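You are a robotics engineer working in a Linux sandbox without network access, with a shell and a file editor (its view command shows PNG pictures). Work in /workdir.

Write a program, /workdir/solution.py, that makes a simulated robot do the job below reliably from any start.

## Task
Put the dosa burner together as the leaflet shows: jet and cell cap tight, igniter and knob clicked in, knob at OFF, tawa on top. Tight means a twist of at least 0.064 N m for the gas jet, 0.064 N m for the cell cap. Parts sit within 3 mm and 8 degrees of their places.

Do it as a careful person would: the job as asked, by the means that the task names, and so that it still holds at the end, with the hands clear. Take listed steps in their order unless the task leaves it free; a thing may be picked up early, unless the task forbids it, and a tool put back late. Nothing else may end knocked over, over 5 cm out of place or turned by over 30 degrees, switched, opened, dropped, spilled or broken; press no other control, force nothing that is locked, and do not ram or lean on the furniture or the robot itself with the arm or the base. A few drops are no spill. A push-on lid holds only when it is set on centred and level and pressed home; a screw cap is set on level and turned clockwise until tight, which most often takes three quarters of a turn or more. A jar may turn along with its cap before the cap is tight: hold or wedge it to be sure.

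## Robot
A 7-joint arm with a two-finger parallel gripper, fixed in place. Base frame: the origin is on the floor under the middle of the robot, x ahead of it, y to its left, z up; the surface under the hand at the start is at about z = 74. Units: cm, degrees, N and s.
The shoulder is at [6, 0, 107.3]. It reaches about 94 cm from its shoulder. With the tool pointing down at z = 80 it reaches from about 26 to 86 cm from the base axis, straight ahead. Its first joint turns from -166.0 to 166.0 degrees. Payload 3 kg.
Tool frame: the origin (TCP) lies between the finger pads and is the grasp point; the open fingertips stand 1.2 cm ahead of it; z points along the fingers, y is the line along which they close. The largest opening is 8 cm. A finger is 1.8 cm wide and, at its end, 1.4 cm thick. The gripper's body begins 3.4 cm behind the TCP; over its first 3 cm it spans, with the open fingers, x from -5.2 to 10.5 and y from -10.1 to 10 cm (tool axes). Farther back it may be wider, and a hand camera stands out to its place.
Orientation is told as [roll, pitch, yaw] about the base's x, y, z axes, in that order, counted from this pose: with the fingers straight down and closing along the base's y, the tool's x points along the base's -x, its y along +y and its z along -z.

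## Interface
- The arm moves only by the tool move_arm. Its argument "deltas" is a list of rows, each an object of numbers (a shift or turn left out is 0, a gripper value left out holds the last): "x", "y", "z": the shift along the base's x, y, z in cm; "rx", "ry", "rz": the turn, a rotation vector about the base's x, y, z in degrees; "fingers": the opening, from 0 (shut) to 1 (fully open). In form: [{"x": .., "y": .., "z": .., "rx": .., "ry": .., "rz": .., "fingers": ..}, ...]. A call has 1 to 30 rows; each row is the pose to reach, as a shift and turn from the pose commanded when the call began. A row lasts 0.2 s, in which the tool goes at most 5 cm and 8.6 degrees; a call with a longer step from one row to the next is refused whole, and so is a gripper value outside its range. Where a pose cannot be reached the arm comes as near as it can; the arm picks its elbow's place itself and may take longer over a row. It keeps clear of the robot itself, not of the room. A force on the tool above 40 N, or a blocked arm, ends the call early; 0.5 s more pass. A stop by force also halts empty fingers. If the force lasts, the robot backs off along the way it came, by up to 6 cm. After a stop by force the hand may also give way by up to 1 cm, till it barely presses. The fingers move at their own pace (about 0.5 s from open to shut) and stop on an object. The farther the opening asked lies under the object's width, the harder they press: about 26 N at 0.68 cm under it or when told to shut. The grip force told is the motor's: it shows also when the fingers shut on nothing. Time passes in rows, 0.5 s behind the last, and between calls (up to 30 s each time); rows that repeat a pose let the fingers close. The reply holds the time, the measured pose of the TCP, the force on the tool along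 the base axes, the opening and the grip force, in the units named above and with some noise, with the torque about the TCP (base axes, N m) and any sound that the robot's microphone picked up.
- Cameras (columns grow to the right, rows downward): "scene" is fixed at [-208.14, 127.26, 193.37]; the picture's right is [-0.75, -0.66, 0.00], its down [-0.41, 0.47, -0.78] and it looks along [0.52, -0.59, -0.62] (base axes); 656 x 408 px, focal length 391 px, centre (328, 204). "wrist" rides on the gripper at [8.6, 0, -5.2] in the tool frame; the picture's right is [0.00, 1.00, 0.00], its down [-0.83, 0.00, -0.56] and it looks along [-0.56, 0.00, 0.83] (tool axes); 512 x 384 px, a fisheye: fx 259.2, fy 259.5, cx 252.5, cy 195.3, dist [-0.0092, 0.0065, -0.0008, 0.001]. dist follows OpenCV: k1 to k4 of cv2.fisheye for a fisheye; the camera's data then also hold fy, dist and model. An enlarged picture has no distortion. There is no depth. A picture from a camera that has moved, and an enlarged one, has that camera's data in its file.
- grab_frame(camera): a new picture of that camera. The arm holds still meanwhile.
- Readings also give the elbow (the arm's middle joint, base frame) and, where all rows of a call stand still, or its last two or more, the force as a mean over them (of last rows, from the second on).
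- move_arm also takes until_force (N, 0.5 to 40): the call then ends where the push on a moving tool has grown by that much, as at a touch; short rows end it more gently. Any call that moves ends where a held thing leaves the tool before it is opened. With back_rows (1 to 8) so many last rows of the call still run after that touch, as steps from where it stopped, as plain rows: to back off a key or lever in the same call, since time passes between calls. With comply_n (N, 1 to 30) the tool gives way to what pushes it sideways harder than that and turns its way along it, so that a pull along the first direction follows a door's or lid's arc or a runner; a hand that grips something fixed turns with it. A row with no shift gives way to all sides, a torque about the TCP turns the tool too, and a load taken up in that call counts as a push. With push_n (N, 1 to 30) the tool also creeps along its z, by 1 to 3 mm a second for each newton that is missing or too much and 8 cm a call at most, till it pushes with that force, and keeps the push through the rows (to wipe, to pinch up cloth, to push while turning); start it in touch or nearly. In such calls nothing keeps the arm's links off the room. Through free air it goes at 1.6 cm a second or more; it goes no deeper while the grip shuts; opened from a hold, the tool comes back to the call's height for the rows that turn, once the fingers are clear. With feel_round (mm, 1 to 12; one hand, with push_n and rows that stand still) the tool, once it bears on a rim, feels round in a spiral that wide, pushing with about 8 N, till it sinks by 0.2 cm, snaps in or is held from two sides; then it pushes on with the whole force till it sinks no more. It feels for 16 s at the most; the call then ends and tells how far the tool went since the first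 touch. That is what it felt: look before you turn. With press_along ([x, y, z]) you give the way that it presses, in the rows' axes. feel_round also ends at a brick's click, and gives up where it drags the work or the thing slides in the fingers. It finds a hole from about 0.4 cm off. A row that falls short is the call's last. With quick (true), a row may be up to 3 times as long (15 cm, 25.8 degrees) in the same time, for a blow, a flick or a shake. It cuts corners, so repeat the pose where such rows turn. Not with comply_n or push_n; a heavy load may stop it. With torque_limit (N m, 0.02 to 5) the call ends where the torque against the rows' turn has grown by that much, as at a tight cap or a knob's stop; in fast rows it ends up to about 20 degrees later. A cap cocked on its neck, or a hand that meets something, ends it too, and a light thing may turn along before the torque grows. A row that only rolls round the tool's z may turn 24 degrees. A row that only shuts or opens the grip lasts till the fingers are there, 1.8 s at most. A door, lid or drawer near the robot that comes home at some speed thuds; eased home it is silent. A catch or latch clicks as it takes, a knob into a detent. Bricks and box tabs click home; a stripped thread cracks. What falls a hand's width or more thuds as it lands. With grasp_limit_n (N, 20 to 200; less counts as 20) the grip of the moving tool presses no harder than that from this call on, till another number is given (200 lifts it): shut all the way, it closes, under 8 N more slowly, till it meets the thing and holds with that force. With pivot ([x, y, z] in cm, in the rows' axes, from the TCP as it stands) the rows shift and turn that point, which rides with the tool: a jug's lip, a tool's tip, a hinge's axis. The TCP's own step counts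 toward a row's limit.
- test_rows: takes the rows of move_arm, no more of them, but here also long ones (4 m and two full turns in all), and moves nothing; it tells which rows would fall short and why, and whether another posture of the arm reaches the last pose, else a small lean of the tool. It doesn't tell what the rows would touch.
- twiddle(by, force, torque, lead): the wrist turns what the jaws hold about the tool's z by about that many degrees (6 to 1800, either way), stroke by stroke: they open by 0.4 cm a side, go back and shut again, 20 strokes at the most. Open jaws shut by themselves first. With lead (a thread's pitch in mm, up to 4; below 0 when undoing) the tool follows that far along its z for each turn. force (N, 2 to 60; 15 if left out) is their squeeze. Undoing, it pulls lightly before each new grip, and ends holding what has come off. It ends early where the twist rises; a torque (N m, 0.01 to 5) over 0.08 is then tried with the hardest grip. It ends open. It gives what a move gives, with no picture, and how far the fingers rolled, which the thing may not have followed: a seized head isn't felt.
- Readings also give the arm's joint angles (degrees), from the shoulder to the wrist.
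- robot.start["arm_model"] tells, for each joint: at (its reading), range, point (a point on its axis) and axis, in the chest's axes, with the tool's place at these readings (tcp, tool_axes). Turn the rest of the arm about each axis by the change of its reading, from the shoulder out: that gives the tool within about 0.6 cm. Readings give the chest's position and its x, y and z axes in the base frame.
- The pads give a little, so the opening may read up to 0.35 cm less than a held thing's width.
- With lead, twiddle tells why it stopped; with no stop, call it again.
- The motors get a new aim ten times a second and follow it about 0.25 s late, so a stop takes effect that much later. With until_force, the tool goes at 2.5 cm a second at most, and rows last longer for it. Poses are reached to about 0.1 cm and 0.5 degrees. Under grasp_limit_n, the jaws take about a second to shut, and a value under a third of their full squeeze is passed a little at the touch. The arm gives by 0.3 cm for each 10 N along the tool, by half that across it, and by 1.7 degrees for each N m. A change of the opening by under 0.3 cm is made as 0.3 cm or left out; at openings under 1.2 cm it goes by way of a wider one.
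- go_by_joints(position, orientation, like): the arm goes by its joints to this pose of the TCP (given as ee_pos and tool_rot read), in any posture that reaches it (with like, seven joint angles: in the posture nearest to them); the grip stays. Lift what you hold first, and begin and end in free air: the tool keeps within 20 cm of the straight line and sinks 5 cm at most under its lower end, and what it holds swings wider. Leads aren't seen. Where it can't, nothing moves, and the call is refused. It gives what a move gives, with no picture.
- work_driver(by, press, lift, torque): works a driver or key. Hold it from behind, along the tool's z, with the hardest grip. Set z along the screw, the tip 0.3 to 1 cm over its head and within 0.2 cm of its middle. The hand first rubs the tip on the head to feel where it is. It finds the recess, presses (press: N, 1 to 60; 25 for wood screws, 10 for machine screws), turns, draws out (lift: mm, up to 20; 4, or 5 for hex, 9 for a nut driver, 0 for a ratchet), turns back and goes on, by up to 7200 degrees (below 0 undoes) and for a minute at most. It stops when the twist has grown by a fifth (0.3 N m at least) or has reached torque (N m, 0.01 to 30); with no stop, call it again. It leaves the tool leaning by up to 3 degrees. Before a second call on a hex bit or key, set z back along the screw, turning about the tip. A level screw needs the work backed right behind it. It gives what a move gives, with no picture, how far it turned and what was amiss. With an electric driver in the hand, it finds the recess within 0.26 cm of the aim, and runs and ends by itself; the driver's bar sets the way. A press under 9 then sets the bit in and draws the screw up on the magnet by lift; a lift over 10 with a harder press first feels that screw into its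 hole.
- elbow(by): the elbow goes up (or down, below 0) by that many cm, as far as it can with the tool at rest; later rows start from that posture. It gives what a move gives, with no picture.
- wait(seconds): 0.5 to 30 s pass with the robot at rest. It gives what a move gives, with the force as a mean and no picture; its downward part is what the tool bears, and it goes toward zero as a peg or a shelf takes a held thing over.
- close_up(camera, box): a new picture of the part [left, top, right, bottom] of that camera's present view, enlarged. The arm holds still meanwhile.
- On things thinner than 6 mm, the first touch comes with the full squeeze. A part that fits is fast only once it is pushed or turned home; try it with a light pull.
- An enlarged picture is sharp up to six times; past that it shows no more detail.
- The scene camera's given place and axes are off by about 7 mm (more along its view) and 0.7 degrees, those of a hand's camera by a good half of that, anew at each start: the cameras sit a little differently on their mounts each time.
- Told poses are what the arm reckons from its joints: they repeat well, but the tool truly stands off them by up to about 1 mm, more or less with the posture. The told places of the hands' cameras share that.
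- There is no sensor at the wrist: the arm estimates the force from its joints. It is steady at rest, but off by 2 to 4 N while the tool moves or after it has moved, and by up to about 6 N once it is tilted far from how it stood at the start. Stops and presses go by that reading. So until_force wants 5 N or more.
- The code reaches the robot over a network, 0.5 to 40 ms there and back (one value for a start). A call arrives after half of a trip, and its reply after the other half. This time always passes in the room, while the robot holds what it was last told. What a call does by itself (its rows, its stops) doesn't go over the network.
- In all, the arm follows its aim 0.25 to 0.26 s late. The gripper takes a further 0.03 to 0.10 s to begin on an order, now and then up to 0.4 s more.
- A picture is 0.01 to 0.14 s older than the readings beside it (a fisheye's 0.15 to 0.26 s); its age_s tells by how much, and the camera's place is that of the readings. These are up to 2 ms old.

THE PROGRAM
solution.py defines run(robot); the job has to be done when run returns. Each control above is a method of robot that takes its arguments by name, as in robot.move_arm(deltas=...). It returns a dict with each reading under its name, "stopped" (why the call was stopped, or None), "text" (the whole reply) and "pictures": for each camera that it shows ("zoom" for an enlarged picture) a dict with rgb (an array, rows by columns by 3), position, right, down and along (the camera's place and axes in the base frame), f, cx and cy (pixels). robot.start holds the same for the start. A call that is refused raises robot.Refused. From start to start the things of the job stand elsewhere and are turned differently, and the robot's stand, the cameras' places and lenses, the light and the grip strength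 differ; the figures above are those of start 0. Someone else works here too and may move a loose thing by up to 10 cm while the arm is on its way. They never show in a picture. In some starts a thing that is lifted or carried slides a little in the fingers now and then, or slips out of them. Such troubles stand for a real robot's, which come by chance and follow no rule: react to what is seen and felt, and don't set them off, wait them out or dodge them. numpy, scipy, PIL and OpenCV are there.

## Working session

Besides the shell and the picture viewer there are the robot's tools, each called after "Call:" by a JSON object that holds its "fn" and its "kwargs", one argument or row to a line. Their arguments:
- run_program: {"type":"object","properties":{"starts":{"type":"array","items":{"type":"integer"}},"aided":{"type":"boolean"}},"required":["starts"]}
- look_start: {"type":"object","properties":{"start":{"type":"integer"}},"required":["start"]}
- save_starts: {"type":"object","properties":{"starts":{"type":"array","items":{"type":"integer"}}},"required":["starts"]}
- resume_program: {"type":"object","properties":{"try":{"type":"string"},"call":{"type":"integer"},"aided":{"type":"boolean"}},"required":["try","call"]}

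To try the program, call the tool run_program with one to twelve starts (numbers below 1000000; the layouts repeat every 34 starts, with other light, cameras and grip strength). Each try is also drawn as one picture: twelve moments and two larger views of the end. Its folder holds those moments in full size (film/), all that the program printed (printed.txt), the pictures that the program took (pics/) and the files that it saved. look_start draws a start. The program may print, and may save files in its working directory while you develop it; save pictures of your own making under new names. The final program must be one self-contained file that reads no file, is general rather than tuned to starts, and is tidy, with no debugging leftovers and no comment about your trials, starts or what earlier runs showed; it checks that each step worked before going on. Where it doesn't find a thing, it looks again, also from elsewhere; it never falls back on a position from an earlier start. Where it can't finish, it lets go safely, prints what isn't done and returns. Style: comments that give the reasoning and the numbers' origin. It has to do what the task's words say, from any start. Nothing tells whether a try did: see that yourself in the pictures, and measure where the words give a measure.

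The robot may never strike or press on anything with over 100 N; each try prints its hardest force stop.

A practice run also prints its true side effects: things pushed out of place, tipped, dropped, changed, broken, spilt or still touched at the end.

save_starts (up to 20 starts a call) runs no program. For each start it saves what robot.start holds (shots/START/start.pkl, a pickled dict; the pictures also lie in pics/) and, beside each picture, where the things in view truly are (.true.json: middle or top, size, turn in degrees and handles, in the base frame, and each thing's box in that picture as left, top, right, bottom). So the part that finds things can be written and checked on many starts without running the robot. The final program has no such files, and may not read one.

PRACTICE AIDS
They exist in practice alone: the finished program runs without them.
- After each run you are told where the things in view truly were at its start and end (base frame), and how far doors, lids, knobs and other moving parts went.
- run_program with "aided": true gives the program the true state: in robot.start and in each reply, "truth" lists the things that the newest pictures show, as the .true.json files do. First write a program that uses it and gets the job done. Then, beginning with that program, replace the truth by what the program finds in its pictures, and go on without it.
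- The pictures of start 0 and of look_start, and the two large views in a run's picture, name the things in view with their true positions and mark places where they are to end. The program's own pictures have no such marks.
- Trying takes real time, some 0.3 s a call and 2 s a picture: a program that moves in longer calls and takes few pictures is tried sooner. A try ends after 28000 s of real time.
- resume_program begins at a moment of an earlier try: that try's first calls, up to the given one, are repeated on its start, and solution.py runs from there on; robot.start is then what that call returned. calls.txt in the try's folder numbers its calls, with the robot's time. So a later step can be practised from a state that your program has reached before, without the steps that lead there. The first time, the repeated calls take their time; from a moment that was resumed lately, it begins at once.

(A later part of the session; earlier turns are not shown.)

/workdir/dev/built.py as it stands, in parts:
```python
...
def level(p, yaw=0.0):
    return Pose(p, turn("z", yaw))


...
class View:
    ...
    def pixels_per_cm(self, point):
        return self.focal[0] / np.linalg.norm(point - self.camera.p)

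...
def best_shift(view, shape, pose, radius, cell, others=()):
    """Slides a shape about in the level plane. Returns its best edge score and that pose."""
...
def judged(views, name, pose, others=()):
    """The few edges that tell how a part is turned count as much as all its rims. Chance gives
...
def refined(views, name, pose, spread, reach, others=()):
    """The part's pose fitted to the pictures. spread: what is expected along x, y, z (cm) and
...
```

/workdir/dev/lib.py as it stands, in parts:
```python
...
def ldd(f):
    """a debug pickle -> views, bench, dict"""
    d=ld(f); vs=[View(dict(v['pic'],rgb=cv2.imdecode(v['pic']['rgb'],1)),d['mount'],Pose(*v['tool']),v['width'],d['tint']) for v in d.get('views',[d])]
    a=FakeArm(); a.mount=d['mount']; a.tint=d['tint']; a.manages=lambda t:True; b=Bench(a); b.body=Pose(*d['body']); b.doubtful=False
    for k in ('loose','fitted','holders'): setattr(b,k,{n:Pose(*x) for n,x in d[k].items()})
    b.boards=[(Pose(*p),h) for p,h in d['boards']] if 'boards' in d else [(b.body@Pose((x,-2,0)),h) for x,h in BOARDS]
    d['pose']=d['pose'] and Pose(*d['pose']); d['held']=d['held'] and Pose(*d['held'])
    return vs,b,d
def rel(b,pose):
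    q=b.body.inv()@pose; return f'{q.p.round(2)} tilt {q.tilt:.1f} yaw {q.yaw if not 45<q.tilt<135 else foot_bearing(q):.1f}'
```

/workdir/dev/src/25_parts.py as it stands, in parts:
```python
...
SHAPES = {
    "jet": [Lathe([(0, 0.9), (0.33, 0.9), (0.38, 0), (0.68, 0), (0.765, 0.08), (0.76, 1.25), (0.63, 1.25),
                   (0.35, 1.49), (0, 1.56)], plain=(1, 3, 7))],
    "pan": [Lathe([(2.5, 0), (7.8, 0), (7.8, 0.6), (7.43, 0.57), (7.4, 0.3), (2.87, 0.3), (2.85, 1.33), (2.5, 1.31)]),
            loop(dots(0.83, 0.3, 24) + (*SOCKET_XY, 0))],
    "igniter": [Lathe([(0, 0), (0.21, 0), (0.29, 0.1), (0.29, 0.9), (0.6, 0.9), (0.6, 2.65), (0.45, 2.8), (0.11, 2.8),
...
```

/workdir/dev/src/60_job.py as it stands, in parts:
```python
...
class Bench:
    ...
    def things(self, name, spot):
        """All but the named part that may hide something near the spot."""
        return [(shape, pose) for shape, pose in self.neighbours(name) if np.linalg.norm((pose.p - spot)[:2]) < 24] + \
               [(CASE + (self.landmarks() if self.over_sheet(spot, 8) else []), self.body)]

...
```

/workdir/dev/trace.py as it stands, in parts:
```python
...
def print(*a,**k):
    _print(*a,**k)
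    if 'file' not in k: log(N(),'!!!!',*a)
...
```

```bash
cd /workdir && cat dev/src/30_vision.py dev/src/35_search.py
```

```text
# ---------------------------------------------------------------- fitting shapes to pictures

class View:
    """A wrist picture with its camera. mount is the correction of the told camera place:
    a turn (degrees) and a shift (cm), both in the camera's own axes."""

    def __init__(self, picture, mount, tool, width, tint=(0, 0)):
        self.data, self.rgb, self.tool, self.width, self.tint = picture, picture["rgb"], tool, width, tint
        self.gradients = {}
        u, _, vt = np.linalg.svd(np.column_stack([picture[k] for k in ("right", "down", "along")]))
        self.told = Pose(picture["position"], u @ vt)
        self.fisheye = picture.get("model") == "fisheye"
        self.focal = np.array([picture["f"], picture.get("fy", picture["f"])])
        self.centre = np.array([picture["cx"], picture["cy"]])
        self.remount(mount)
        # On a log scale an edge is as strong in shade as in light; the offset tames dark grain.
        self.log = cv2.GaussianBlur(np.log(self.rgb.astype(np.float32) + 25), (0, 0), 0.7 if self.fisheye else 1.2)

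    def remount(self, mount):
        self.camera = self.told @ Pose(mount[3:], from_rotvec(mount[:3]))

    def project(self, points):
        q = (np.asarray(points) - self.camera.p) @ self.camera.R
        if not self.fisheye:
            return self.centre + self.focal * q[..., :2] / np.maximum(q[..., 2:], 0.1)
        return self.centre + self.focal * fisheye_map(q, self.data["dist"])

    def pixels_per_cm(self, point):
        return self.focal[0] / np.linalg.norm(point - self.camera.p)

    def covers(self, uv, margin=2):
        rows, cols = self.rgb.shape[:2]
        ok = np.all((uv > margin) & (uv < np.array([cols, rows]) - 1 - margin), axis=-1)
        return ok & (np.linalg.norm(uv - self.centre, axis=-1) < FISHEYE_RIM) if self.fisheye else ok

    def shows(self, points, margin=2):
        return self.covers(self.project(points), margin) & ~self.behind_hand(points)

    def behind_hand(self, points):
        """Which points the fingers or the palm hide."""
        back = self.tool.inv()
        eye = back(self.camera.p)
        ray = back(points) - eye
        hidden = np.zeros(points.shape[:-1], bool)
        for low, high in hand_boxes(self.width):
            a, b = (low - eye) / (ray + 1e-9), (high - eye) / (ray + 1e-9)
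            enter, leave = np.minimum(a, b).max(-1), np.maximum(a, b).min(-1)
            hidden |= (enter < leave) & (enter < 1) & (leave > 0)
        return hidden

    def sample(self, image, uv):
        uv = uv.astype(np.float32)
        flat = uv.reshape(-1, uv.shape[-2], 2)
        out = cv2.remap(image, flat[..., 0], flat[..., 1], cv2.INTER_LINEAR, borderMode=cv2.BORDER_REPLICATE)
        return out.reshape(uv.shape[:-1] + image.shape[2:])

    def colours(self, points):
        r, g, b = np.moveaxis(self.sample(self.log, self.project(points)), -1, 0)
        return np.stack([r - g - self.tint[0], b - g - self.tint[1], (r + g + b) / 3 - MID_GREY], axis=-1)

    def slopes(self, blur):
        """Both gradients after a blur (px), scaled so that a step reads about its height."""
        blur = max(1, round(blur))
        if blur not in self.gradients:
            soft = cv2.GaussianBlur(self.log, (0, 0), blur) * (2.5 * blur / 8)
            self.gradients[blur] = cv2.Sobel(soft, -1, 1, 0), cv2.Sobel(soft, -1, 0, 1)
        return self.gradients[blur]


FISHEYE_RIM = 270       # px from the centre; the lens darkens beyond
MID_GREY = 4.9          # the log level at which the exposure keeps a picture's median


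def fisheye_map(q, k):
    r = np.linalg.norm(q[..., :2], axis=-1, keepdims=True) + 1e-9
    t = np.arctan2(r, q[..., 2:])
    return q[..., :2] / r * t * (1 + k[0] * t ** 2 + k[1] * t ** 4 + k[2] * t ** 6 + k[3] * t ** 8)


def hand_boxes(width):
    """Fingertips, their slanted shanks and the palm as boxes in the tool frame."""
    w, boxes = width / 2, [((-2.2, -10.3, -10.0), (2.2, 10.3, -3.3))]
    for inner, outer, back, front, half in ((0, 1.5, -0.9, 1.2, 1.0), (0.7, 2.1, -1.7, -0.6, 1.1), (1.3, 2.9, -3.4, -1.5, 1.2)):
        boxes.append(((-half, w + inner, back), (half, w + outer, front)))
        boxes.append(((-half, -w - outer, back), (half, -w - inner, front)))
    return [(np.array(low), np.array(high)) for low, high in boxes]


SIGHT_STEPS = np.concatenate([np.arange(0.06, 2, 0.08), np.arange(2, 16, 0.25)])


def covered(eye, points, things):
    """Which points one of the things, (shape, pose) each, hides from the eye."""
    sight = points[:, None] + unit(eye - points)[:, None] * SIGHT_STEPS[:, None]
    hidden = np.zeros(len(points), bool)
    for shape, pose in things:
        hidden |= inside(shape, pose.inv()(sight)).any(1)
    return hidden


def seen_edges(view, shape, pose, others=(), spacing=0.0):
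    """Points and tangents (in the shape's frame) of the edges that this view can show."""
    eye = pose.inv()(view.camera.p)
    gap = max(spacing, (2.5 if view.fisheye else 7) / view.pixels_per_cm(pose.p))
    points, tangents = map(np.concatenate, zip(*[e for solid in shape for e in solid.edges(eye, gap)]))
    keep = view.shows(pose(points)) & (np.abs(np.sum(unit(eye - points) * tangents, axis=1)) < 0.93)    # not end on
    points, tangents = points[keep], tangents[keep]
    hidden = covered(view.camera.p, pose(points), [(shape, pose), *others])
    return points[~hidden], tangents[~hidden]


def normals_in(view, pose, points, tangents):
    uv = view.project(pose(points))
    along = unit(view.project(pose(points + 0.01 * tangents)) - uv)
    return uv, np.c_[-along[:, 1], along[:, 0]]


EDGE_STEP = 0.06        # a step in log brightness that counts as half an edge


def edge_profiles(view, uv, normal, reach):
    """Edge strength (0 to 1) at every half pixel up to reach to either side of each point."""
    offsets = np.arange(-2 * int(reach) - 4, 2 * int(reach) + 5) / 2
    along = np.c_[normal[:, 1], -normal[:, 0]] * (1 if view.fisheye else 2)
    line = uv[:, None] + normal[:, None] * offsets[:, None]
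    colours = sum(view.sample(view.log, line + k * along[:, None]) for k in (-1, 0, 1)) / 3
    step = np.linalg.norm(colours[:, 4:] - colours[:, :-4], axis=-1)
    return offsets[2:-2], step


def nearest_edges(view, uv, normal, reach):
    """Offset along the normal of the best edge near each point, and that edge's strength."""
    offsets, step = edge_profiles(view, uv, normal, reach)
    left, mid, right = step[:, :-2], step[:, 1:-1], step[:, 2:]
    strength = mid / (mid + EDGE_STEP) * ((mid >= left) & (mid > right))
    best = np.argmax(strength * np.exp(-0.5 * (offsets[1:-1] / reach) ** 2), axis=1)
    pick = np.arange(len(uv)), best
    fine = 0.25 * (left[pick] - right[pick]) / np.minimum(left[pick] - 2 * mid[pick] + right[pick], -1e-9)
    return offsets[1:-1][best] + np.clip(fine, -0.5, 0.5), strength[pick]


def nudged(pose, step, pivot):
    """The pose shifted by step[:3] and turned by step[3:] about its own point pivot."""
    R = from_rotvec(step[3:]) @ pose.R
    return Pose(pose(pivot) + step[:3] - R @ pivot, R)


NARROWING = np.array([1, 0.7, 0.5, 0.3, 0.2, 0.15])      # each round of a fit looks less far


def adjust(sights, spread, reaches):
    """Least-squares fit of len(spread) unknowns (prior: 0 +- spread) to the pictures' edges.
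    sights(x) lists (view, shape, pose, others). reaches: how far (cm) each round looks."""
    spread = np.asarray(spread, float)
    x = np.zeros(len(spread))
    for reach in reaches:
        matches = []
        for view, shape, pose, others in sights(x * spread):
            points, tangents = seen_edges(view, shape, pose, others)
            if len(points) < 3:
                matches.append(None)
                continue
            uv, normal = normals_in(view, pose, points, tangents)
            px = max(1.5, reach * view.pixels_per_cm(pose(points.mean(0))))
            offset, strength = nearest_edges(view, uv, normal, px)
            matches.append((points, uv + normal * offset[:, None], normal, strength ** 2, px / 2))
        if not any(matches):
            break

        def misfit(y):
            return np.concatenate([np.sum((view.project(pose(m[0])) - m[1]) * m[2], axis=1) / m[4]
                                   for (view, _, pose, _), m in zip(sights(y * spread), matches) if m])

        strength = np.concatenate([m[3] for m in matches if m])
        r = misfit(x)
        J = np.column_stack([(misfit(x + 1e-3 * e) - r) / 1e-3 for e in np.eye(len(x))])
        dx = np.zeros(len(x))
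        for _ in range(4):      # reweighting lets stray matches lose their pull
            w = strength / (1 + (r + J @ dx) ** 2) ** 2
            dx = -np.linalg.solve(J.T @ (J * w[:, None]) + np.eye(len(x)), J.T @ (r * w) + x)
        x = x + dx
    return x * spread


def support(view, shape, pose, others=()):
    """Mean strength of the picture's edges right on the shape's edges, and their number."""
    points, tangents = seen_edges(view, shape, pose, others)
    if len(points) < 8:
        return 0.0, len(points)
    uv, normal = normals_in(view, pose, points, tangents)
    slack = max(1.0, 0.04 * view.pixels_per_cm(pose(points.mean(0))))
    offset, strength = nearest_edges(view, uv, normal, 2 * slack)
    return float(np.mean(strength * np.exp(-0.5 * (offset / slack) ** 2))), len(points)



# ---------------------------------------------------------------- finding things

# Merits: a part at its true pose reaches 0.3 to 0.8, another thing 0.25 at best, a bare surface 0.1.
SURE, FOUND, STILL_THERE = 0.42, 0.27, 0.14


def likeness(colours, colour):
    """1 for the colour itself, falling off gently, so that a highlight or a shadow still counts."""
    off = (colours - colour[:3]) / np.array([colour[3], colour[3], colour[4]])
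    return 1 / (1 + 0.5 * np.sum(off ** 2, axis=-1)) ** 2


def plan_view(view, z, cell):
    """A grid in the level plane at height z and the colours seen there; nan where it is out of sight."""
    eye, look = view.camera.p, view.camera.R[:, 2]
    height = eye[2] - z
    middle = eye + 0.5 * height * look
    steps = np.arange(-1.4 * height, 1.4 * height, cell)
    x, y = np.meshgrid(middle[0] + steps, middle[1] + steps)
    grid = np.dstack([x, y, 0 * x + z])
    return grid, np.where(view.shows(grid)[..., None], view.colours(grid), np.nan)


def mean_over(image, figure):
    """The mean of a likeness over a figure laid round each cell. What is out of sight counts for little."""
    image = np.nan_to_num(image, nan=0.15).astype(np.float32)
    return cv2.filter2D(image, -1, (figure / figure.sum()).astype(np.float32), borderType=cv2.BORDER_REPLICATE)


def peaks(score, apart, count):
    """Grid indices of the highest scores, each apart cells from all higher ones."""
    score, found = score.copy(), []
    rows, cols = np.indices(score.shape)
    while len(found) < count and score.max() > 0.02:
        found.append(np.unravel_index(np.argmax(score), score.shape))
        score[np.hypot(rows - found[-1][0], cols - found[-1][1]) < apart] = 0
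    return found


def patches(view, name, floor, grounds, allowed, count):
    """Contrast and spot, on the plane at height floor, of the patches that have the part's
    colour and one of the grounds' colours round them."""
    inner, outer, height = PATCH[name]
    cell = max(0.15, min(outer / 8, 0.25))
    grid, colours = plan_view(view, floor + height, cell)
    gap = 1.2 if name in LONG else 0.4      # a long part sticks out of its patch
    k = np.arange(-int((outer + gap + 1) / cell), int((outer + gap + 1) / cell) + 1) * cell
    r = np.hypot(*np.meshgrid(k, k))
    off = np.maximum(r - outer, inner - r)
    halo = (off > gap) & (off < gap + 1)
    image = likeness(colours, PAINT[name][0][0])
    ground = np.max([likeness(colours, colour) for colour in grounds], axis=0)
    score = (mean_over(image, off <= 0) - mean_over(image, halo)) * mean_over(ground, halo) * allowed(grid)
    return [(score[i], grid[i] - UP * height) for i in peaks(score, max(2.5, outer) / cell, count)]


def rectangles(view, z, colour, half, yaws, count):
    """Poses of the likeliest level rectangles of this colour and half size."""
    cell = 0.5
    grid, colours = plan_view(view, z, cell)
    image = likeness(colours, colour)
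    reach = int((np.hypot(*half) + 4) / cell)
    x, y = np.meshgrid(*[np.arange(-reach, reach + 1) * cell] * 2)
    scores = []
    for c, s in zip(np.cos(np.radians(yaws)), np.sin(np.radians(yaws))):
        off = np.maximum(np.abs(c * x + s * y) - half[0], np.abs(c * y - s * x) - half[1])
        scores.append(mean_over(image, (off < 0) & (off > -6)) - mean_over(image, (off > 0) & (off < 3)))
    best = yaws[np.argmax(scores, axis=0)]
    return [level(grid[i], best[i]) for i in peaks(np.max(scores, axis=0), 12 / cell, count)]


def best_shift(view, shape, pose, radius, cell, others=()):
    """Slides a shape about in the level plane. Returns its best edge score and that pose."""
    points, tangents = seen_edges(view, shape, pose, others, spacing=3 * cell)
    if len(points) < 6:
        return 0.0, pose
    normal = normals_in(view, pose, points, tangents)[1]
    k = np.arange(-round(radius / cell), round(radius / cell) + 1) * cell
    shifts = np.array([(x, y, 0) for x in k for y in k])
    uv = view.project(pose(points) + shifts[:, None])
    dx, dy = view.slopes(0.6 * cell * view.pixels_per_cm(pose.p))
    step = np.linalg.norm(view.sample(dx, uv) * normal[:, :1] + view.sample(dy, uv) * normal[:, 1:], axis=-1)
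    score = np.sum(step / (step + 2 * EDGE_STEP), axis=1) / (len(points) + 3)     # a few points prove little
    return float(score.max()), pose.moved(shifts[np.argmax(score)])


def colour_fit(view, name, pose, others=()):
    """How like the part's colours the picture is where this pose puts them. Marks on its top
    count only while that is up."""
    fits = []
    for colour, points in PAINT[name][:None if pose.tilt < 50 else 1]:
        own = [([solid], pose) for solid in SHAPES[name][1:] if not solid.holds(points).any()]
        points = pose(points)
        points = points[view.shows(points) & ~covered(view.camera.p, points, [*own, *others])]
        fits.append(likeness(view.colours(points), colour).mean() if len(points) else 0.3)
    return float(np.sqrt(np.prod(fits) ** (1 / len(fits))))


class Fit(NamedTuple):
    merit: float        # 0 to 1: how well edges and colours agree with the part at this pose
    weight: float       # for choosing between poses: one that explains more edges weighs more
    pose: Pose


def judged(views, name, pose, others=()):
    """The few edges that tell how a part is turned count as much as all its rims. Chance gives
    an edge 0.1, and its scatter falls with the root of the edges' number."""
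    shape, fits = SHAPES[name], []
    for view in views:
        edges, count = support(view, shape[:1], pose, [(shape[1:], pose), *others] if shape[1:] else others)
        if shape[1:]:
            marks, seen = support(view, shape[1:], pose, [(shape[:1], pose), *others])
            edges, count = np.sqrt(edges * (marks if seen >= 8 else 0.7 * edges)), count + seen
        fits.append(np.array([edges, max(edges - 0.1, 0) * np.sqrt(count)]) * colour_fit(view, name, pose, others))
    return Fit(*map(float, np.mean(fits, axis=0)), pose)


def best_of(fits):
    return max(fits, key=lambda fit: fit.weight)


def likeliest_of(fits):
    """A part stands upright unless something has happened to it, and else it mostly lies flat."""
    return max(fits, key=lambda fit: fit.weight * (1.12 if fit.pose.tilt < 5 else
                                                   1.0 if abs(wrap(fit.pose.tilt, 90)) < 5 else 0.93))


def refined(views, name, pose, spread, reach, others=()):
    """The part's pose fitted to the pictures. spread: what is expected along x, y, z (cm) and
    about them (degrees); reach: how far from the first pose its edges are looked for."""
    pivot = middle_of(name)
    step = adjust(lambda x: [(view, SHAPES[name], nudged(pose, x, pivot), others) for view in views],
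                  np.maximum(spread, 1e-4), reach * NARROWING)
    return nudged(pose, step, pivot)


def plain_ways(name):
    """How a part is laid out: upright, and a long one also on its side. Each family of turns comes
    with how many of it deserve a closer look, since a part's two ends may look much alike."""
    return flat_ways(name)[:2 if name in LONG else 1]


def flat_ways(name):
    """How a part can come to rest on a level surface."""
    ways = [([Pose()], 1), ([tipped(90, yaw) for yaw in range(0, 360, 15)], 3), ([tipped(180, 0)], 1)]
    return ways[:1 if name in WIDE else 2 if name in LONG else 3]


def leaning_ways(name):
    """How it can lean on something, in steps that move its rim by less than a centimetre."""
    step = np.clip(50 / radius_of(name), 7, 18)
    turns = [tipped(tilt, yaw) for tilt in np.arange(step / 2, 45 if name in WIDE else 180, step)
             for yaw in np.linspace(0, 360, max(3, round(360 * np.sin(np.radians(tilt)) / step)), endpoint=False)]
    return [(turns, 8)]


def unlike_best(view, name, tried, axis, apart, count):
    """Of (edge score, pose) the count best poses in which that axis points degrees apart."""
    kept = []
    for _, pose in sorted(tried, key=lambda t: -t[0] * colour_fit(view, name, t[1])):
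        if len(kept) < count and all(angle_between(pose.R[:, axis], other.R[:, axis]) > apart for other in kept):
            kept.append(pose)
    return kept


def identify(views, name, spot, radius, ways, others=()):
    """The best fit of a part that rests near a spot in one of the ways. One picture cannot tell
    higher from nearer, so only a second one frees the height and the tilt."""
    view, shape, fits = views[0], SHAPES[name], []
    cell = max(0.08, 1.4 / view.pixels_per_cm(spot), radius / 15)
    spread = (0.3, 0.3, 0.3, 4, 4, 5) if views[1:] else (0.3, 0.3, 0.1, 0, 0, 5)
    for turns, count in ways:
        tried = [best_shift(view, shape[:1], stood(name, pose, spot), radius, cell, others) for pose in turns]
        poses = unlike_best(view, name, tried, 2, 10 if count > 3 else 50, count)
        if name in PERIOD:
            spins = [level((0, 0, 0), yaw) for yaw in np.arange(0, *PERIOD[name])]
            poses = [spun for pose in poses for spun in unlike_best(
                view, name, [best_shift(view, shape[1:], pose @ spin, cell, cell, [(shape[:1], pose)]) for spin in spins],
                0, 100, 2)]
        fits += [judged(views, name, refined(views, name, pose, spread, 4 * cell if views[1:] else 2.5 * cell, others),
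                        others) for pose in poses]
    return likeliest_of(fits)


def in_hand(view, name, held):
    """The pose of a held part in the tool frame, or None. The pads fix it across the fingers,
    but it may have slid down between them or swung about the line that joins them."""
    def fitted(guess, spread, reach):
        step = adjust(lambda x: [(view, SHAPES[name], view.tool @ nudged(guess, x, guess.inv().p), ())],
                      spread, reach * NARROWING)
        return judged([view], name, view.tool @ nudged(guess, step, guess.inv().p))

    firm = fitted(held, (0.05, 0.03, 0.2, 0.3, 1.5, 1.0), 0.2)
    down = view.tool.R.T @ -UP
    slid = best_of(fitted(Pose(down * slide, turn("y", swing)) @ held, (0.1, 0.03, 0.2, 0.3, 4, 2), 0.3)
                   for slide, swing in [(s, 0) for s in (0.3, 0.6, 0.9, 1.3)] + [(0.2, s) for s in (-20, -10, 10, 20)])
    best = slid if slid.merit > 1.2 * firm.merit and slid.weight > 1.1 * firm.weight else firm
    return view.tool.inv() @ best.pose if best.merit > STILL_THERE else None


def body_guesses(view, landmarks):
    """(score, pose) of the places where the picture shows a steel sheet of the body's size."""
    half = (SHEET_BACK - SHEET_FRONT) / 2
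    found = [best_shift(view, landmarks + SHEET, pose @ level((0, 0, 0), flip + twist) @ Pose((0, half - SHEET_BACK, 0)),
                        2.5, 0.25)
             for pose in rectangles(view, SHEET_Z, STEEL, (SHEET_X, half), np.arange(0, 180, 4), 3)
             for flip in (0, 180) for twist in (-4, 0, 4)]
    poses = [fitted_level([view], landmarks + SHEET, pose, 0.6) for _, pose in sorted(found, key=lambda f: -f[0])[:4]]
    return sorted(((support(view, landmarks, pose)[0] * plainness(view, pose), pose) for pose in poses),
                  key=lambda f: -f[0])


def body_in(view, guess):
    """The body as one close-up shows it, up to 3.5 cm and 6 degrees from the guess."""
    tried = [best_shift(view, BODY, guess @ level((0, 0, 0), twist), 3.5, 0.2) for twist in (-4, -2, 0, 2, 4)]
    return fitted_level([view], BODY, max(tried, key=lambda t: t[0])[1], 0.6)


def bare_steel(view, body):
    points = body([(x, y, 0) for x in (-9, -7, -5, 5, 7, 9) for y in range(-7, 9)])
    return points[view.shows(points)]


def plainness(view, body):
    """The share of the sheet that is smooth, which a printed leaflet or a tiled floor is not."""
    points = bare_steel(view, body)
    if len(points) < 20:
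        return 0.0
    dx, dy = (view.sample(slope, view.project(points)) for slope in view.slopes(1))
    return float(np.mean(np.sqrt(np.sum(dx ** 2 + dy ** 2, axis=-1)) < EDGE_STEP))


def tint_of(view, body):
    """The colour cast of light and camera, read off the steel."""
    return view.tint + np.median(view.colours(bare_steel(view, body)), axis=0)[:2]


def fitted_level(views, shape, pose, reach, others=()):
    """For what stands level on the table: only its place and its turn are fitted."""
    def at(x):
        return level(pose.p + (x[0], x[1], 0), pose.yaw + x[2])

    return at(adjust(lambda x: [(view, shape, at(x), others) for view in views], (reach, reach, 3 * reach),
                     reach * NARROWING))
```

```bash
cd /workdir && cat dev/lib.py; cat dev/mont.py; ls runs/039_start97 | head -30; python3 dev/mont.py dev/m.png 3 512 0 runs/039_start97/d138_look2_igniter.jpg runs/039_start97/d148_exam_igniter.jpg runs/039_start97/d15[01]_over_all.jpg runs/039_start97/d2[12][09]_over_all.jpg runs/039_start100/d531_exam_tawa.jpg runs/039_start100/d534_look2_tawa.jpg
```

```text
import glob,pickle,sys,types
_src=''.join(open(f).read() for f in sorted(glob.glob('/workdir/dev/src/*.py')))
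import os
if not os.path.exists('/workdir/dev/built.py') or open('/workdir/dev/built.py').read()!=_src:
    with open(f'/workdir/dev/built{os.getpid()}.tmp','w') as _f: _f.write(_src)
    os.replace(f'/workdir/dev/built{os.getpid()}.tmp','/workdir/dev/built.py')
from built import *
np.set_printoptions(suppress=True,linewidth=170,precision=3)
def ld(f): return pickle.load(open(f,'rb'))
def overlay(view,items,sc=2,gamma=.75):
    im=cv2.resize(view.rgb[...,::-1],None,fx=sc,fy=sc,interpolation=cv2.INTER_CUBIC)
    im=(255*(im/255.)**gamma).astype(np.uint8)
    for it in items:
        shape,pose=it[:2]
        P,_=seen_edges(view,shape,pose,it[2] if len(it)>2 else ())
        for u,v in (view.project(pose(P))+.5)*sc-.5: cv2.circle(im,(int(round(u)),int(round(v))),1,(0,255,0),-1)
    return im
def sheet(ims,cols,size,out='/workdir/dev/m.png',labels=None):
    L=[]
    for k,i in enumerate(ims):
        i=cv2.resize(i,(size,int(size*i.shape[0]/i.shape[1])),interpolation=cv2.INTER_AREA)
        if labels: cv2.putText(i,str(labels[k]),(3,13),0,.45,(0,255,255),1)
        L.append(i)
    h=max(i.shape[0] for i in L); L=[np.pad(i,((0,h-i.shape[0]),(0,0),(0,0))) for i in L]
    while len(L)%cols: L.append(np.zeros_like(L[0]))
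    cv2.imwrite(out,np.vstack([np.hstack(L[i:i+cols]) for i in range(0,len(L),cols)]))
def true_pose(t):
    n=t['name'].split()[-1]; z=t['foot_top_z'][0]
    P=level((*t['centre'][:2],z),t['yaw'])
    if n=='tawa': P=P@Pose((-6.6,0,0))
    if n=='body': P=level(P((0,1.42,SHEET_Z-z)),t['yaw'])
    if n=='igniter' and t['tilt']>45: P=level(t['centre'],t['yaw'])@Pose((0,0,0),turn('y',-90))@Pose((0,0,-1.7))
    return P
def ldview(f,mount=np.zeros(6)):
    p=ld(f); return View(p['pic'],p.get('mount',mount),Pose(*p['tool']),p['width'])
class FakeArm: pass
def ldd(f):
    """a debug pickle -> views, bench, dict"""
    d=ld(f); vs=[View(dict(v['pic'],rgb=cv2.imdecode(v['pic']['rgb'],1)),d['mount'],Pose(*v['tool']),v['width'],d['tint']) for v in d.get('views',[d])]
    a=FakeArm(); a.mount=d['mount']; a.tint=d['tint']; a.manages=lambda t:True; b=Bench(a); b.body=Pose(*d['body']); b.doubtful=False
    for k in ('loose','fitted','holders'): setattr(b,k,{n:Pose(*x) for n,x in d[k].items()})
    b.boards=[(Pose(*p),h) for p,h in d['boards']] if 'boards' in d else [(b.body@Pose((x,-2,0)),h) for x,h in BOARDS]
    d['pose']=d['pose'] and Pose(*d['pose']); d['held']=d['held'] and Pose(*d['held'])
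    return vs,b,d
def rel(b,pose):
    q=b.body.inv()@pose; return f'{q.p.round(2)} tilt {q.tilt:.1f} yaw {q.yaw if not 45<q.tilt<135 else foot_bearing(q):.1f}'
import sys,cv2,numpy as np
# mont.py out cols size rot files...
out,cols,size,rot=sys.argv[1],int(sys.argv[2]),int(sys.argv[3]),int(sys.argv[4])
L=[]
for f in sys.argv[5:]:
    im=cv2.imread(f)
    if im is None: print('missing',f); continue
    if rot: im=im[::-1,::-1]
    im=cv2.resize(im,(size,int(size*im.shape[0]/im.shape[1])),interpolation=cv2.INTER_AREA if size<im.shape[1] else cv2.INTER_CUBIC)
    cv2.putText(im,f.split('/')[-1][:-4][:28],(3,12),0,0.42,(0,255,255),1)
    L.append(im)
h=max(i.shape[0] for i in L); L=[np.pad(i,((0,h-i.shape[0]),(0,0),(0,0))) for i in L]
while len(L)%cols: L.append(np.zeros_like(L[0]))
cv2.imwrite(out,np.vstack([np.hstack(L[i:i+cols]) for i in range(0,len(L),cols)]))
calls.txt
d038_over_all.jpg
d038_over_all.pkl
d041_over_all.jpg
d041_over_all.pkl
d051_exam_igniter.jpg
d051_exam_igniter.pkl
d058_exam_jet.jpg
d058_exam_jet.pkl
d061_look2_jet.jpg
d061_look2_jet.pkl
d073_in_jet.jpg
d073_in_jet.pkl
d088_exam_jet.jpg
d088_exam_jet.pkl
d095_exam_pan.jpg
d095_exam_pan.pkl
d098_look2_pan.jpg
d098_look2_pan.pkl
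d110_in_pan.jpg
d110_in_pan.pkl
d125_exam_pan.jpg
d125_exam_pan.pkl
d132_exam_igniter.jpg
d132_exam_igniter.pkl
d138_look2_igniter.jpg
d138_look2_igniter.pkl
d148_exam_igniter.jpg
d148_exam_igniter.pkl
d151_over_all.jpg
```

View /workdir/dev/m.png

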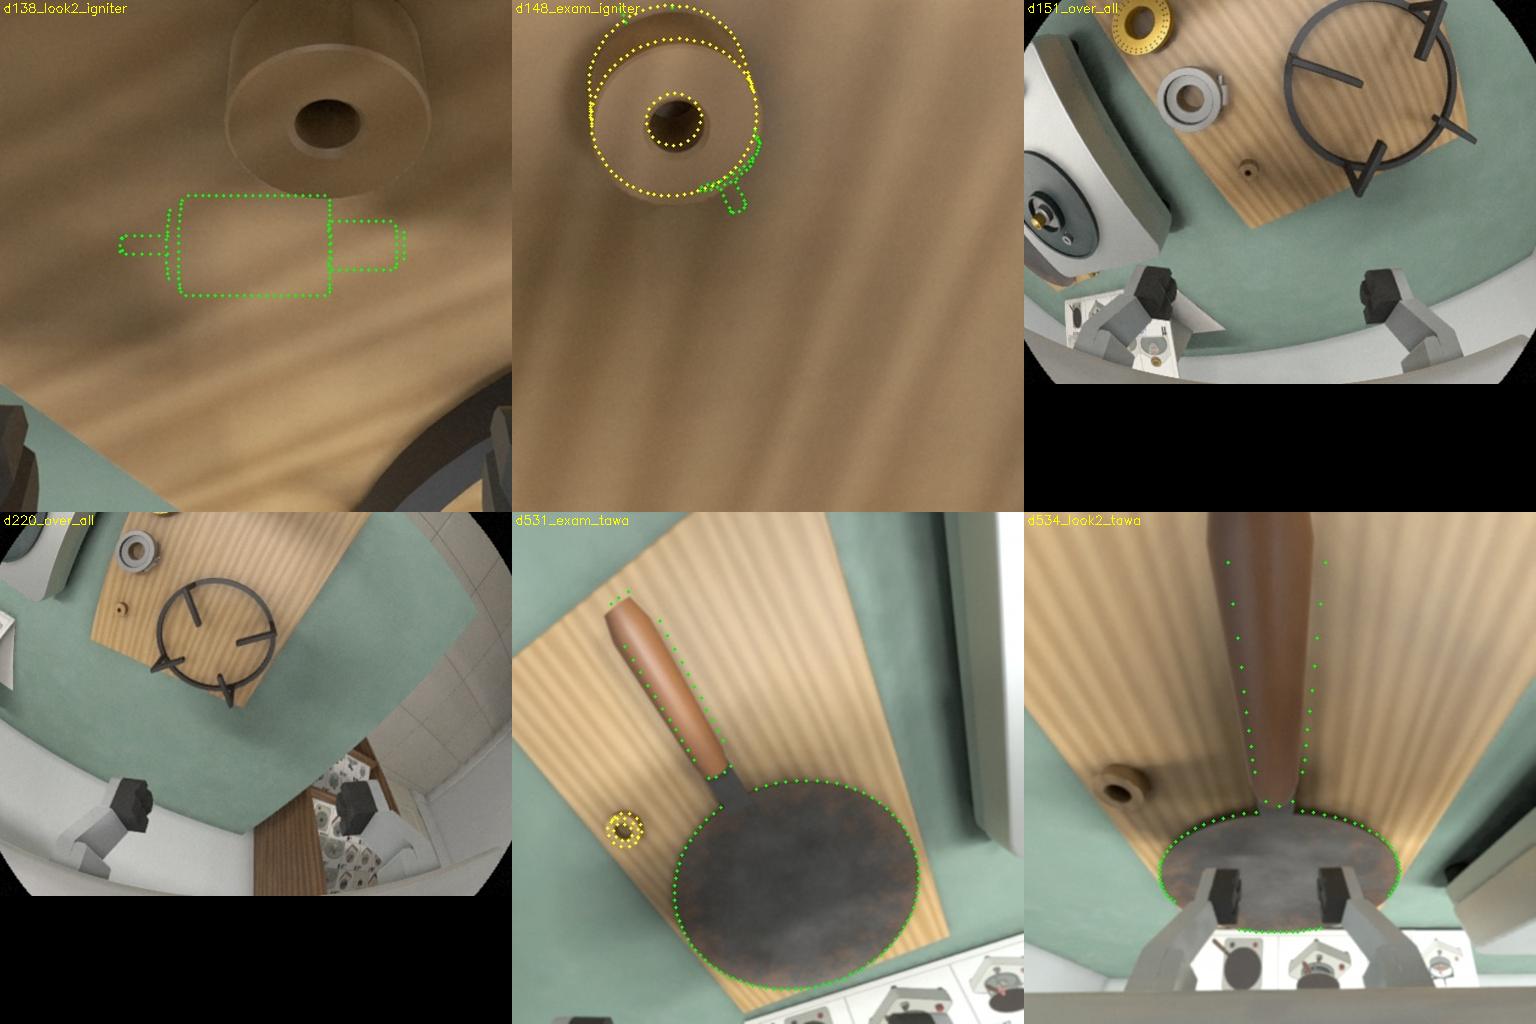

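```bash
cd /workdir/dev && cat > t40.py <<'E'
from lib import *
import time
vs,b,d=ldd('/workdir/runs/039_start100/d531_exam_tawa.pkl')
P=d['pose']; o=b.things('tawa',P.p)
for dy in np.arange(-2,2.1,.4):
    Q=P@level((0,0,0),dy)
    f=judged(vs,'tawa',Q,o); R=refined(vs,'tawa',Q,(0.3, 0.3, 0.3, 4, 4, 5),0.2,o); g=judged(vs,'tawa',R,o)
    bs=best_shift(vs[0],SHAPES['tawa'][1:],Q,.125,.125,[(SHAPES['tawa'][:1],Q)])[0]
    print(round(dy,1),round(f.merit,2),round(bs,3),'->',rel(b,R),round(g.merit,2),round(g.weight,1))
print(vs[0].pixels_per_cm(P.p))
E
python3 t40.py; grep -h "look2 tawa" ../runs/03[369]_*/trace.txt | awk '{print $NF}' | sort -n | tr '\n' ' '; echo; grep -h "exam tawa" ../runs/03[369]_*/trace.txt | grep -v SEATED | sed 's/.* m \([0-9.]*\) .*/\1/' | sort -n | tr '\n' ' '
```

```text
-2.0 0.17 0.343 -> [28.25 10.65 -6.29] tilt 0.3 yaw -88.1 0.23 1.8
-1.6 0.22 0.37 -> [28.24 10.65 -6.29] tilt 0.3 yaw -88.0 0.24 1.9
-1.2 0.22 0.4 -> [28.24 10.65 -6.29] tilt 0.3 yaw -88.0 0.24 1.9
-0.8 0.17 0.444 -> [28.25 10.65 -6.29] tilt 0.4 yaw -87.7 0.21 1.6
-0.4 0.26 0.483 -> [28.24 10.65 -6.29] tilt 0.3 yaw -86.5 0.37 3.2
-0.0 0.37 0.503 -> [28.24 10.65 -6.29] tilt 0.3 yaw -86.5 0.37 3.2
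0.4 0.32 0.611 -> [28.25 10.65 -6.29] tilt 0.3 yaw -86.5 0.37 3.2
0.8 0.29 0.654 -> [28.24 10.65 -6.27] tilt 0.2 yaw -85.4 0.47 4.3
1.2 0.45 0.64 -> [28.24 10.65 -6.27] tilt 0.2 yaw -85.4 0.47 4.3
1.6 0.26 0.62 -> [28.24 10.65 -6.27] tilt 0.2 yaw -85.4 0.47 4.3
2.0 0.31 0.517 -> [28.25 10.65 -6.29] tilt 0.4 yaw -84.5 0.32 2.7
10.15320542367167
0.07 0.08 0.09 0.10 0.10 0.10 0.11 0.11 0.11 0.12 0.12 0.13 0.13 0.13 0.13 0.13 0.14 0.16 0.16 0.19 0.21 0.21 0.22 0.22 0.22 0.23 0.23 0.23 0.24 0.24 0.25 0.27 0.28 0.29 0.29 0.31 0.32 0.32 0.32 0.33 0.34 0.35 0.36 0.36 0.38 0.38 0.39 0.40 0.40 
0.12 0.31 0.31 0.35 0.35 0.36 0.36 0.36 0.37 0.37 0.37 0.37 0.37 0.37 0.37 0.37 0.37 0.38 0.38 0.38 0.38 0.38 0.39 0.40 0.40 0.40 0.41 0.43 0.43 0.44 0.45 0.46 0.46 0.46 0.46 0.47 0.47 0.48 0.48 0.49 0.49 0.49 0.50 0.50 0.51 0.51 0.52 0.52 0.53 0.53 0.53 
```

```bash
cd /workdir && grep -h "look2" runs/03[369]_*/trace.txt | awk '{print $3, $NF}' | sort -k1,1 -k2,2n | awk '{a[$1]=a[$1]" "$2} END{for(k in a) print k, substr(a[k],1,150)}'; echo; for s in 116 95; do echo == $s; grep -n -A40 "left the tool" runs/039_start$s/trace.txt | cut -c1-200 | head -48; done
```

```text
pan  0.07 0.33 0.34 0.34 0.35 0.35 0.36 0.36 0.36 0.36 0.37 0.37 0.37 0.37 0.38 0.38 0.39 0.39 0.40 0.40 0.40 0.41 0.41 0.41 0.41 0.41 0.41 0.42 0.42 0.42
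stand  0.41 0.43 0.43 0.43 0.44 0.46 0.46 0.46 0.47 0.47 0.47 0.48 0.48 0.49 0.49 0.49 0.49 0.49 0.49 0.50 0.50 0.50 0.50 0.51 0.51 0.51 0.51 0.52 0.52 0.52
cap  0.24 0.33 0.35 0.36 0.39 0.40 0.41 0.41 0.43 0.43 0.43 0.43 0.44 0.44 0.45 0.45 0.45 0.45 0.46 0.47 0.48 0.49 0.49 0.51 0.52 0.52 0.54 0.55 0.55 0.55
tawa  0.07 0.08 0.09 0.10 0.10 0.10 0.11 0.11 0.11 0.12 0.12 0.13 0.13 0.13 0.13 0.13 0.14 0.16 0.16 0.19 0.21 0.21 0.22 0.22 0.22 0.23 0.23 0.23 0.24 0.24
cell  0.64 0.65 0.66 0.66 0.68 0.68 0.69 0.69 0.70 0.72 0.73 0.73 0.73 0.73 0.74 0.75 0.75 0.75 0.76 0.76 0.76 0.76 0.77 0.77 0.78 0.78 0.78 0.78 0.78 0.79
ring  0.04 0.28 0.31 0.32 0.32 0.35 0.37 0.38 0.39 0.39 0.39 0.40 0.41 0.42 0.42 0.43 0.45 0.45 0.46 0.46 0.46 0.47 0.47 0.48 0.48 0.49 0.50 0.50 0.51 0.52
jet  0.03 0.04 0.08 0.11 0.17 0.19 0.20 0.21 0.23 0.25 0.25 0.25 0.26 0.26 0.26 0.26 0.26 0.26 0.26 0.26 0.27 0.27 0.27 0.28 0.28 0.28 0.28 0.29 0.29 0.29
knob  0.54 0.54 0.56 0.56 0.57 0.57 0.57 0.58 0.58 0.58 0.58 0.58 0.58 0.59 0.59 0.59 0.59 0.60 0.60 0.60 0.60 0.60 0.60 0.60 0.60 0.61 0.61 0.61 0.62 0.62
igniter  0.02 0.03 0.05 0.18 0.22 0.23 0.24 0.27 0.27 0.28 0.28 0.28 0.29 0.29 0.29 0.29 0.30 0.30 0.30 0.30 0.30 0.31 0.32 0.32 0.32 0.33 0.33 0.34 0.34 0.34
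cup  0.27 0.31 0.31 0.35 0.35 0.35 0.35 0.36 0.39 0.39 0.40 0.41 0.42 0.44 0.44 0.45 0.46 0.46 0.47 0.49 0.50 0.51 0.52 0.52 0.52 0.53 0.55 0.55 0.56 0.56
top  0.01 0.01 0.28 0.29 0.31 0.31 0.31 0.31 0.34 0.36 0.36 0.36 0.37 0.37 0.43 0.43 0.44 0.44 0.45 0.45 0.45 0.45 0.46 0.46 0.47 0.47 0.48 0.48 0.49 0.53

== 116
101:      516 move_arm {} [52.83, 29.62, 90.37] [0.0, 1.8, 0.8]  stopped in row 16: the held thing left the tool; the commanded pose is now the measured on
102:516 !!!! tawa: the arm stopped on its way: stopped in row 16: the held thing left the tool; the commanded pose is now the measured one
103-517 LOST tawa [0.09 0.1  7.68]
104-521 spots tawa 0.16[24.6  3.6 -6.3]0 0.03[12. -2. -0.]0 0.02[-0.3  2.6  0. ]0 0.02[ 5.2 16.  -7.2]0 T [24.4  3.6 -6.2] 0 -73 cpu 2
105-528 exam tawa [24.47  3.61 -6.23] tilt 0.4 yaw -72.7 m 0.52 w 4.8 T [24.4  3.6 -6.2] 0 -73 twist 3 cpu 0 
106-528 REOPEN ['top', 'knob', 'stand', 'tawa']
107-535 exam top [-0.03  0.05  3.57] tilt 0.4 yaw 46.5 m 0.72 w 7.5 T [-0.   0.1  3.5] 0 34 twist 3 cpu 3 SEATED
108-535 ===== top True t=878
109-      body  [0. 0.] 0.31 n 18
110-542 exam knob [  7.1  -12.34   0.22] tilt 2.0 yaw -0.8 m 0.54 w 8.5 T [  7.1 -12.3   0.2] 0 -1 twist 3 cpu 6 SEATED
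111-542 ===== knob True t=888
112-549 exam stand [-0.34  0.06  0.  ] tilt 0.2 yaw 92.4 m 0.49 w 9.1 T [-0.4  0.1 -0. ] 0 -88 twist 3 cpu 4 SEATED
113-552 body True (array([51.78, 42.45, 81.25]), -46.5) [ 0.23 -0.13 -0.22  0.1  -0.23  0.77] [-0.03 -0.06]
114-      grasp 0.6 (0, 0) askew [0. 0. 0.] twist 45 lean 0 open 2.0 cost 0.0 room 1.23 sunk 0.00 seat cpu 0
115-555 look2 stand [ 0.   -0.    0.01] m 0.46
116-567 inhand stand  [-0.02  0.01 -0.04] [-0.11  0.22 -0.11] m 0.43 w 0.59
117-571   lower True [-0.03 -0.03  0.02] tilt 0.3 yaw 0.2 twist -41 lean 0
118-582 exam stand [-0.01  0.    0.  ] tilt 0.2 yaw 90.1 m 0.49 w 9.2 T [-0.1  0.1 -0. ] 0 -179 twist 3 cpu 4 SEATED
119-582 ===== stand True t=946
120-589 exam tawa [24.62  3.65 -6.21] tilt 0.3 yaw -72.6 m 0.51 w 4.7 T [24.6  3.7 -6.2] 0 -72 twist 3 cpu 0 
121-      grasp 2.2 (8,) askew [0. 0. 0.] twist 46 lean 8 open 3.6 cost 0.0 room 3.00 sunk 0.00 seat cpu 0
122-592 look2 tawa [0.02 0.   0.09] m 0.24
123-606   lower True [-0.07 -0.    6.27] tilt 1.3 yaw -38.8 twist 62 lean 9
124-617 exam tawa [-0.15  0.01  5.95] tilt 0.2 yaw -38.7 m 0.56 w 5.2 T [-0.2  0.   6. ] 0 -38 twist 3 cpu 1 SEATED
125-617 ===== tawa True t=995
126-617 !!!! the burner is assembled
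127-real 1340.345273733139 cpu 124.600046937
== 95
115:      578 move_arm {} [35.87, 67.58, 91.11] [1.0, -1.7, 0.0]  stopped in row 4: the held thing left the tool; the commanded pose is now the measured one
116:578 !!!! stand: the arm stopped on its way: stopped in row 4: the held thing left the tool; the commanded pose is now the measured one
117-579 LOST stand [-37.49   7.82   4.83]
118-583 spots stand 0.32[-37.6   8.4  -6.3]0 0.03[-28.    9.2  -6.2]0 0.02[-49.5  15.6  -7.3]0 0.02[-41.9   1.8  -6.3]0 T [-37.6   8.4  -6.2] 0 -17 cpu 3
119-590 exam stand [-37.62   8.38  -6.17] tilt 0.2 yaw 73.0 m 0.53 w 10.0 T [-37.6   8.4  -6.2] 0 -17 twist 2 cpu 1 
120-590 REOPEN ['top', 'knob', 'stand', 'tawa']
121-597 exam top [ 0.03 -0.04  3.65] tilt 0.5 yaw 43.8 m 0.70 w 7.2 T [0.2 0.  3.5] 0 80 twist 3 cpu 2 SEATED
122-597 ===== top True t=928
123-604 exam knob [  7.28 -12.32   0.29] tilt 2.0 yaw -0.1 m 0.54 w 8.5 T [  7.4 -12.3   0.2] 0 1 twist 4 cpu 4 SEATED
124-604 ===== knob True t=936
125-611 exam stand [-37.63   8.48  -6.19] tilt 0.2 yaw 72.9 m 0.52 w 9.7 T [-37.6   8.5  -6.2] 0 -17 twist 3 cpu 1 
126-      grasp 0.6 (0, 0) askew [0. 0. 0.] twist 8 lean 0 open 2.0 cost 0.0 room 3.00 sunk 0.00 seat cpu 0
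127-614 look2 stand [-0.01  0.    0.08] m 0.51
128-626 inhand stand  [-0.02  0.05 -0.09] [ 0.12 -0.2  -0.22] m 0.45 w 0.6
129-630   lower True [0.06 0.01 0.04] tilt 0.2 yaw 0.0 twist -29 lean 0
130-641 exam stand [0.08 0.03 0.03] tilt 0.1 yaw 89.7 m 0.50 w 9.3 T [ 0.2 -0.  -0. ] 0 -90 twist 3 cpu 4 SEATED
131-641 ===== stand True t=989
132-648 exam tawa [31.43  4.3  -6.18] tilt 0.5 yaw -99.1 m 0.49 w 4.5 T [31.6  4.2 -6.2] 0 -99 twist 3 cpu 0 
133-      grasp 2.2 (8,) askew [0. 0. 0.] twist 33 lean 8 open 3.6 cost 0.0 room 3.00 sunk 0.00 seat cpu 0
134-651 look2 tawa [ 0.01 -0.02  0.13] m 0.40
135-665   lower True [-0.02  0.03  6.3 ] tilt 1.2 yaw -39.0 twist 77 lean 9
136-676 exam tawa [-0.08  0.08  5.94] tilt 0.4 yaw -38.8 m 0.50 w 4.7 T [0.1 0.  6. ] 0 -39 twist 3 cpu 1 SEATED
137-676 ===== tawa True t=1038
138-676 !!!! the burner is assembled
139-real 1376.297782421112 cpu 119.741131801
```

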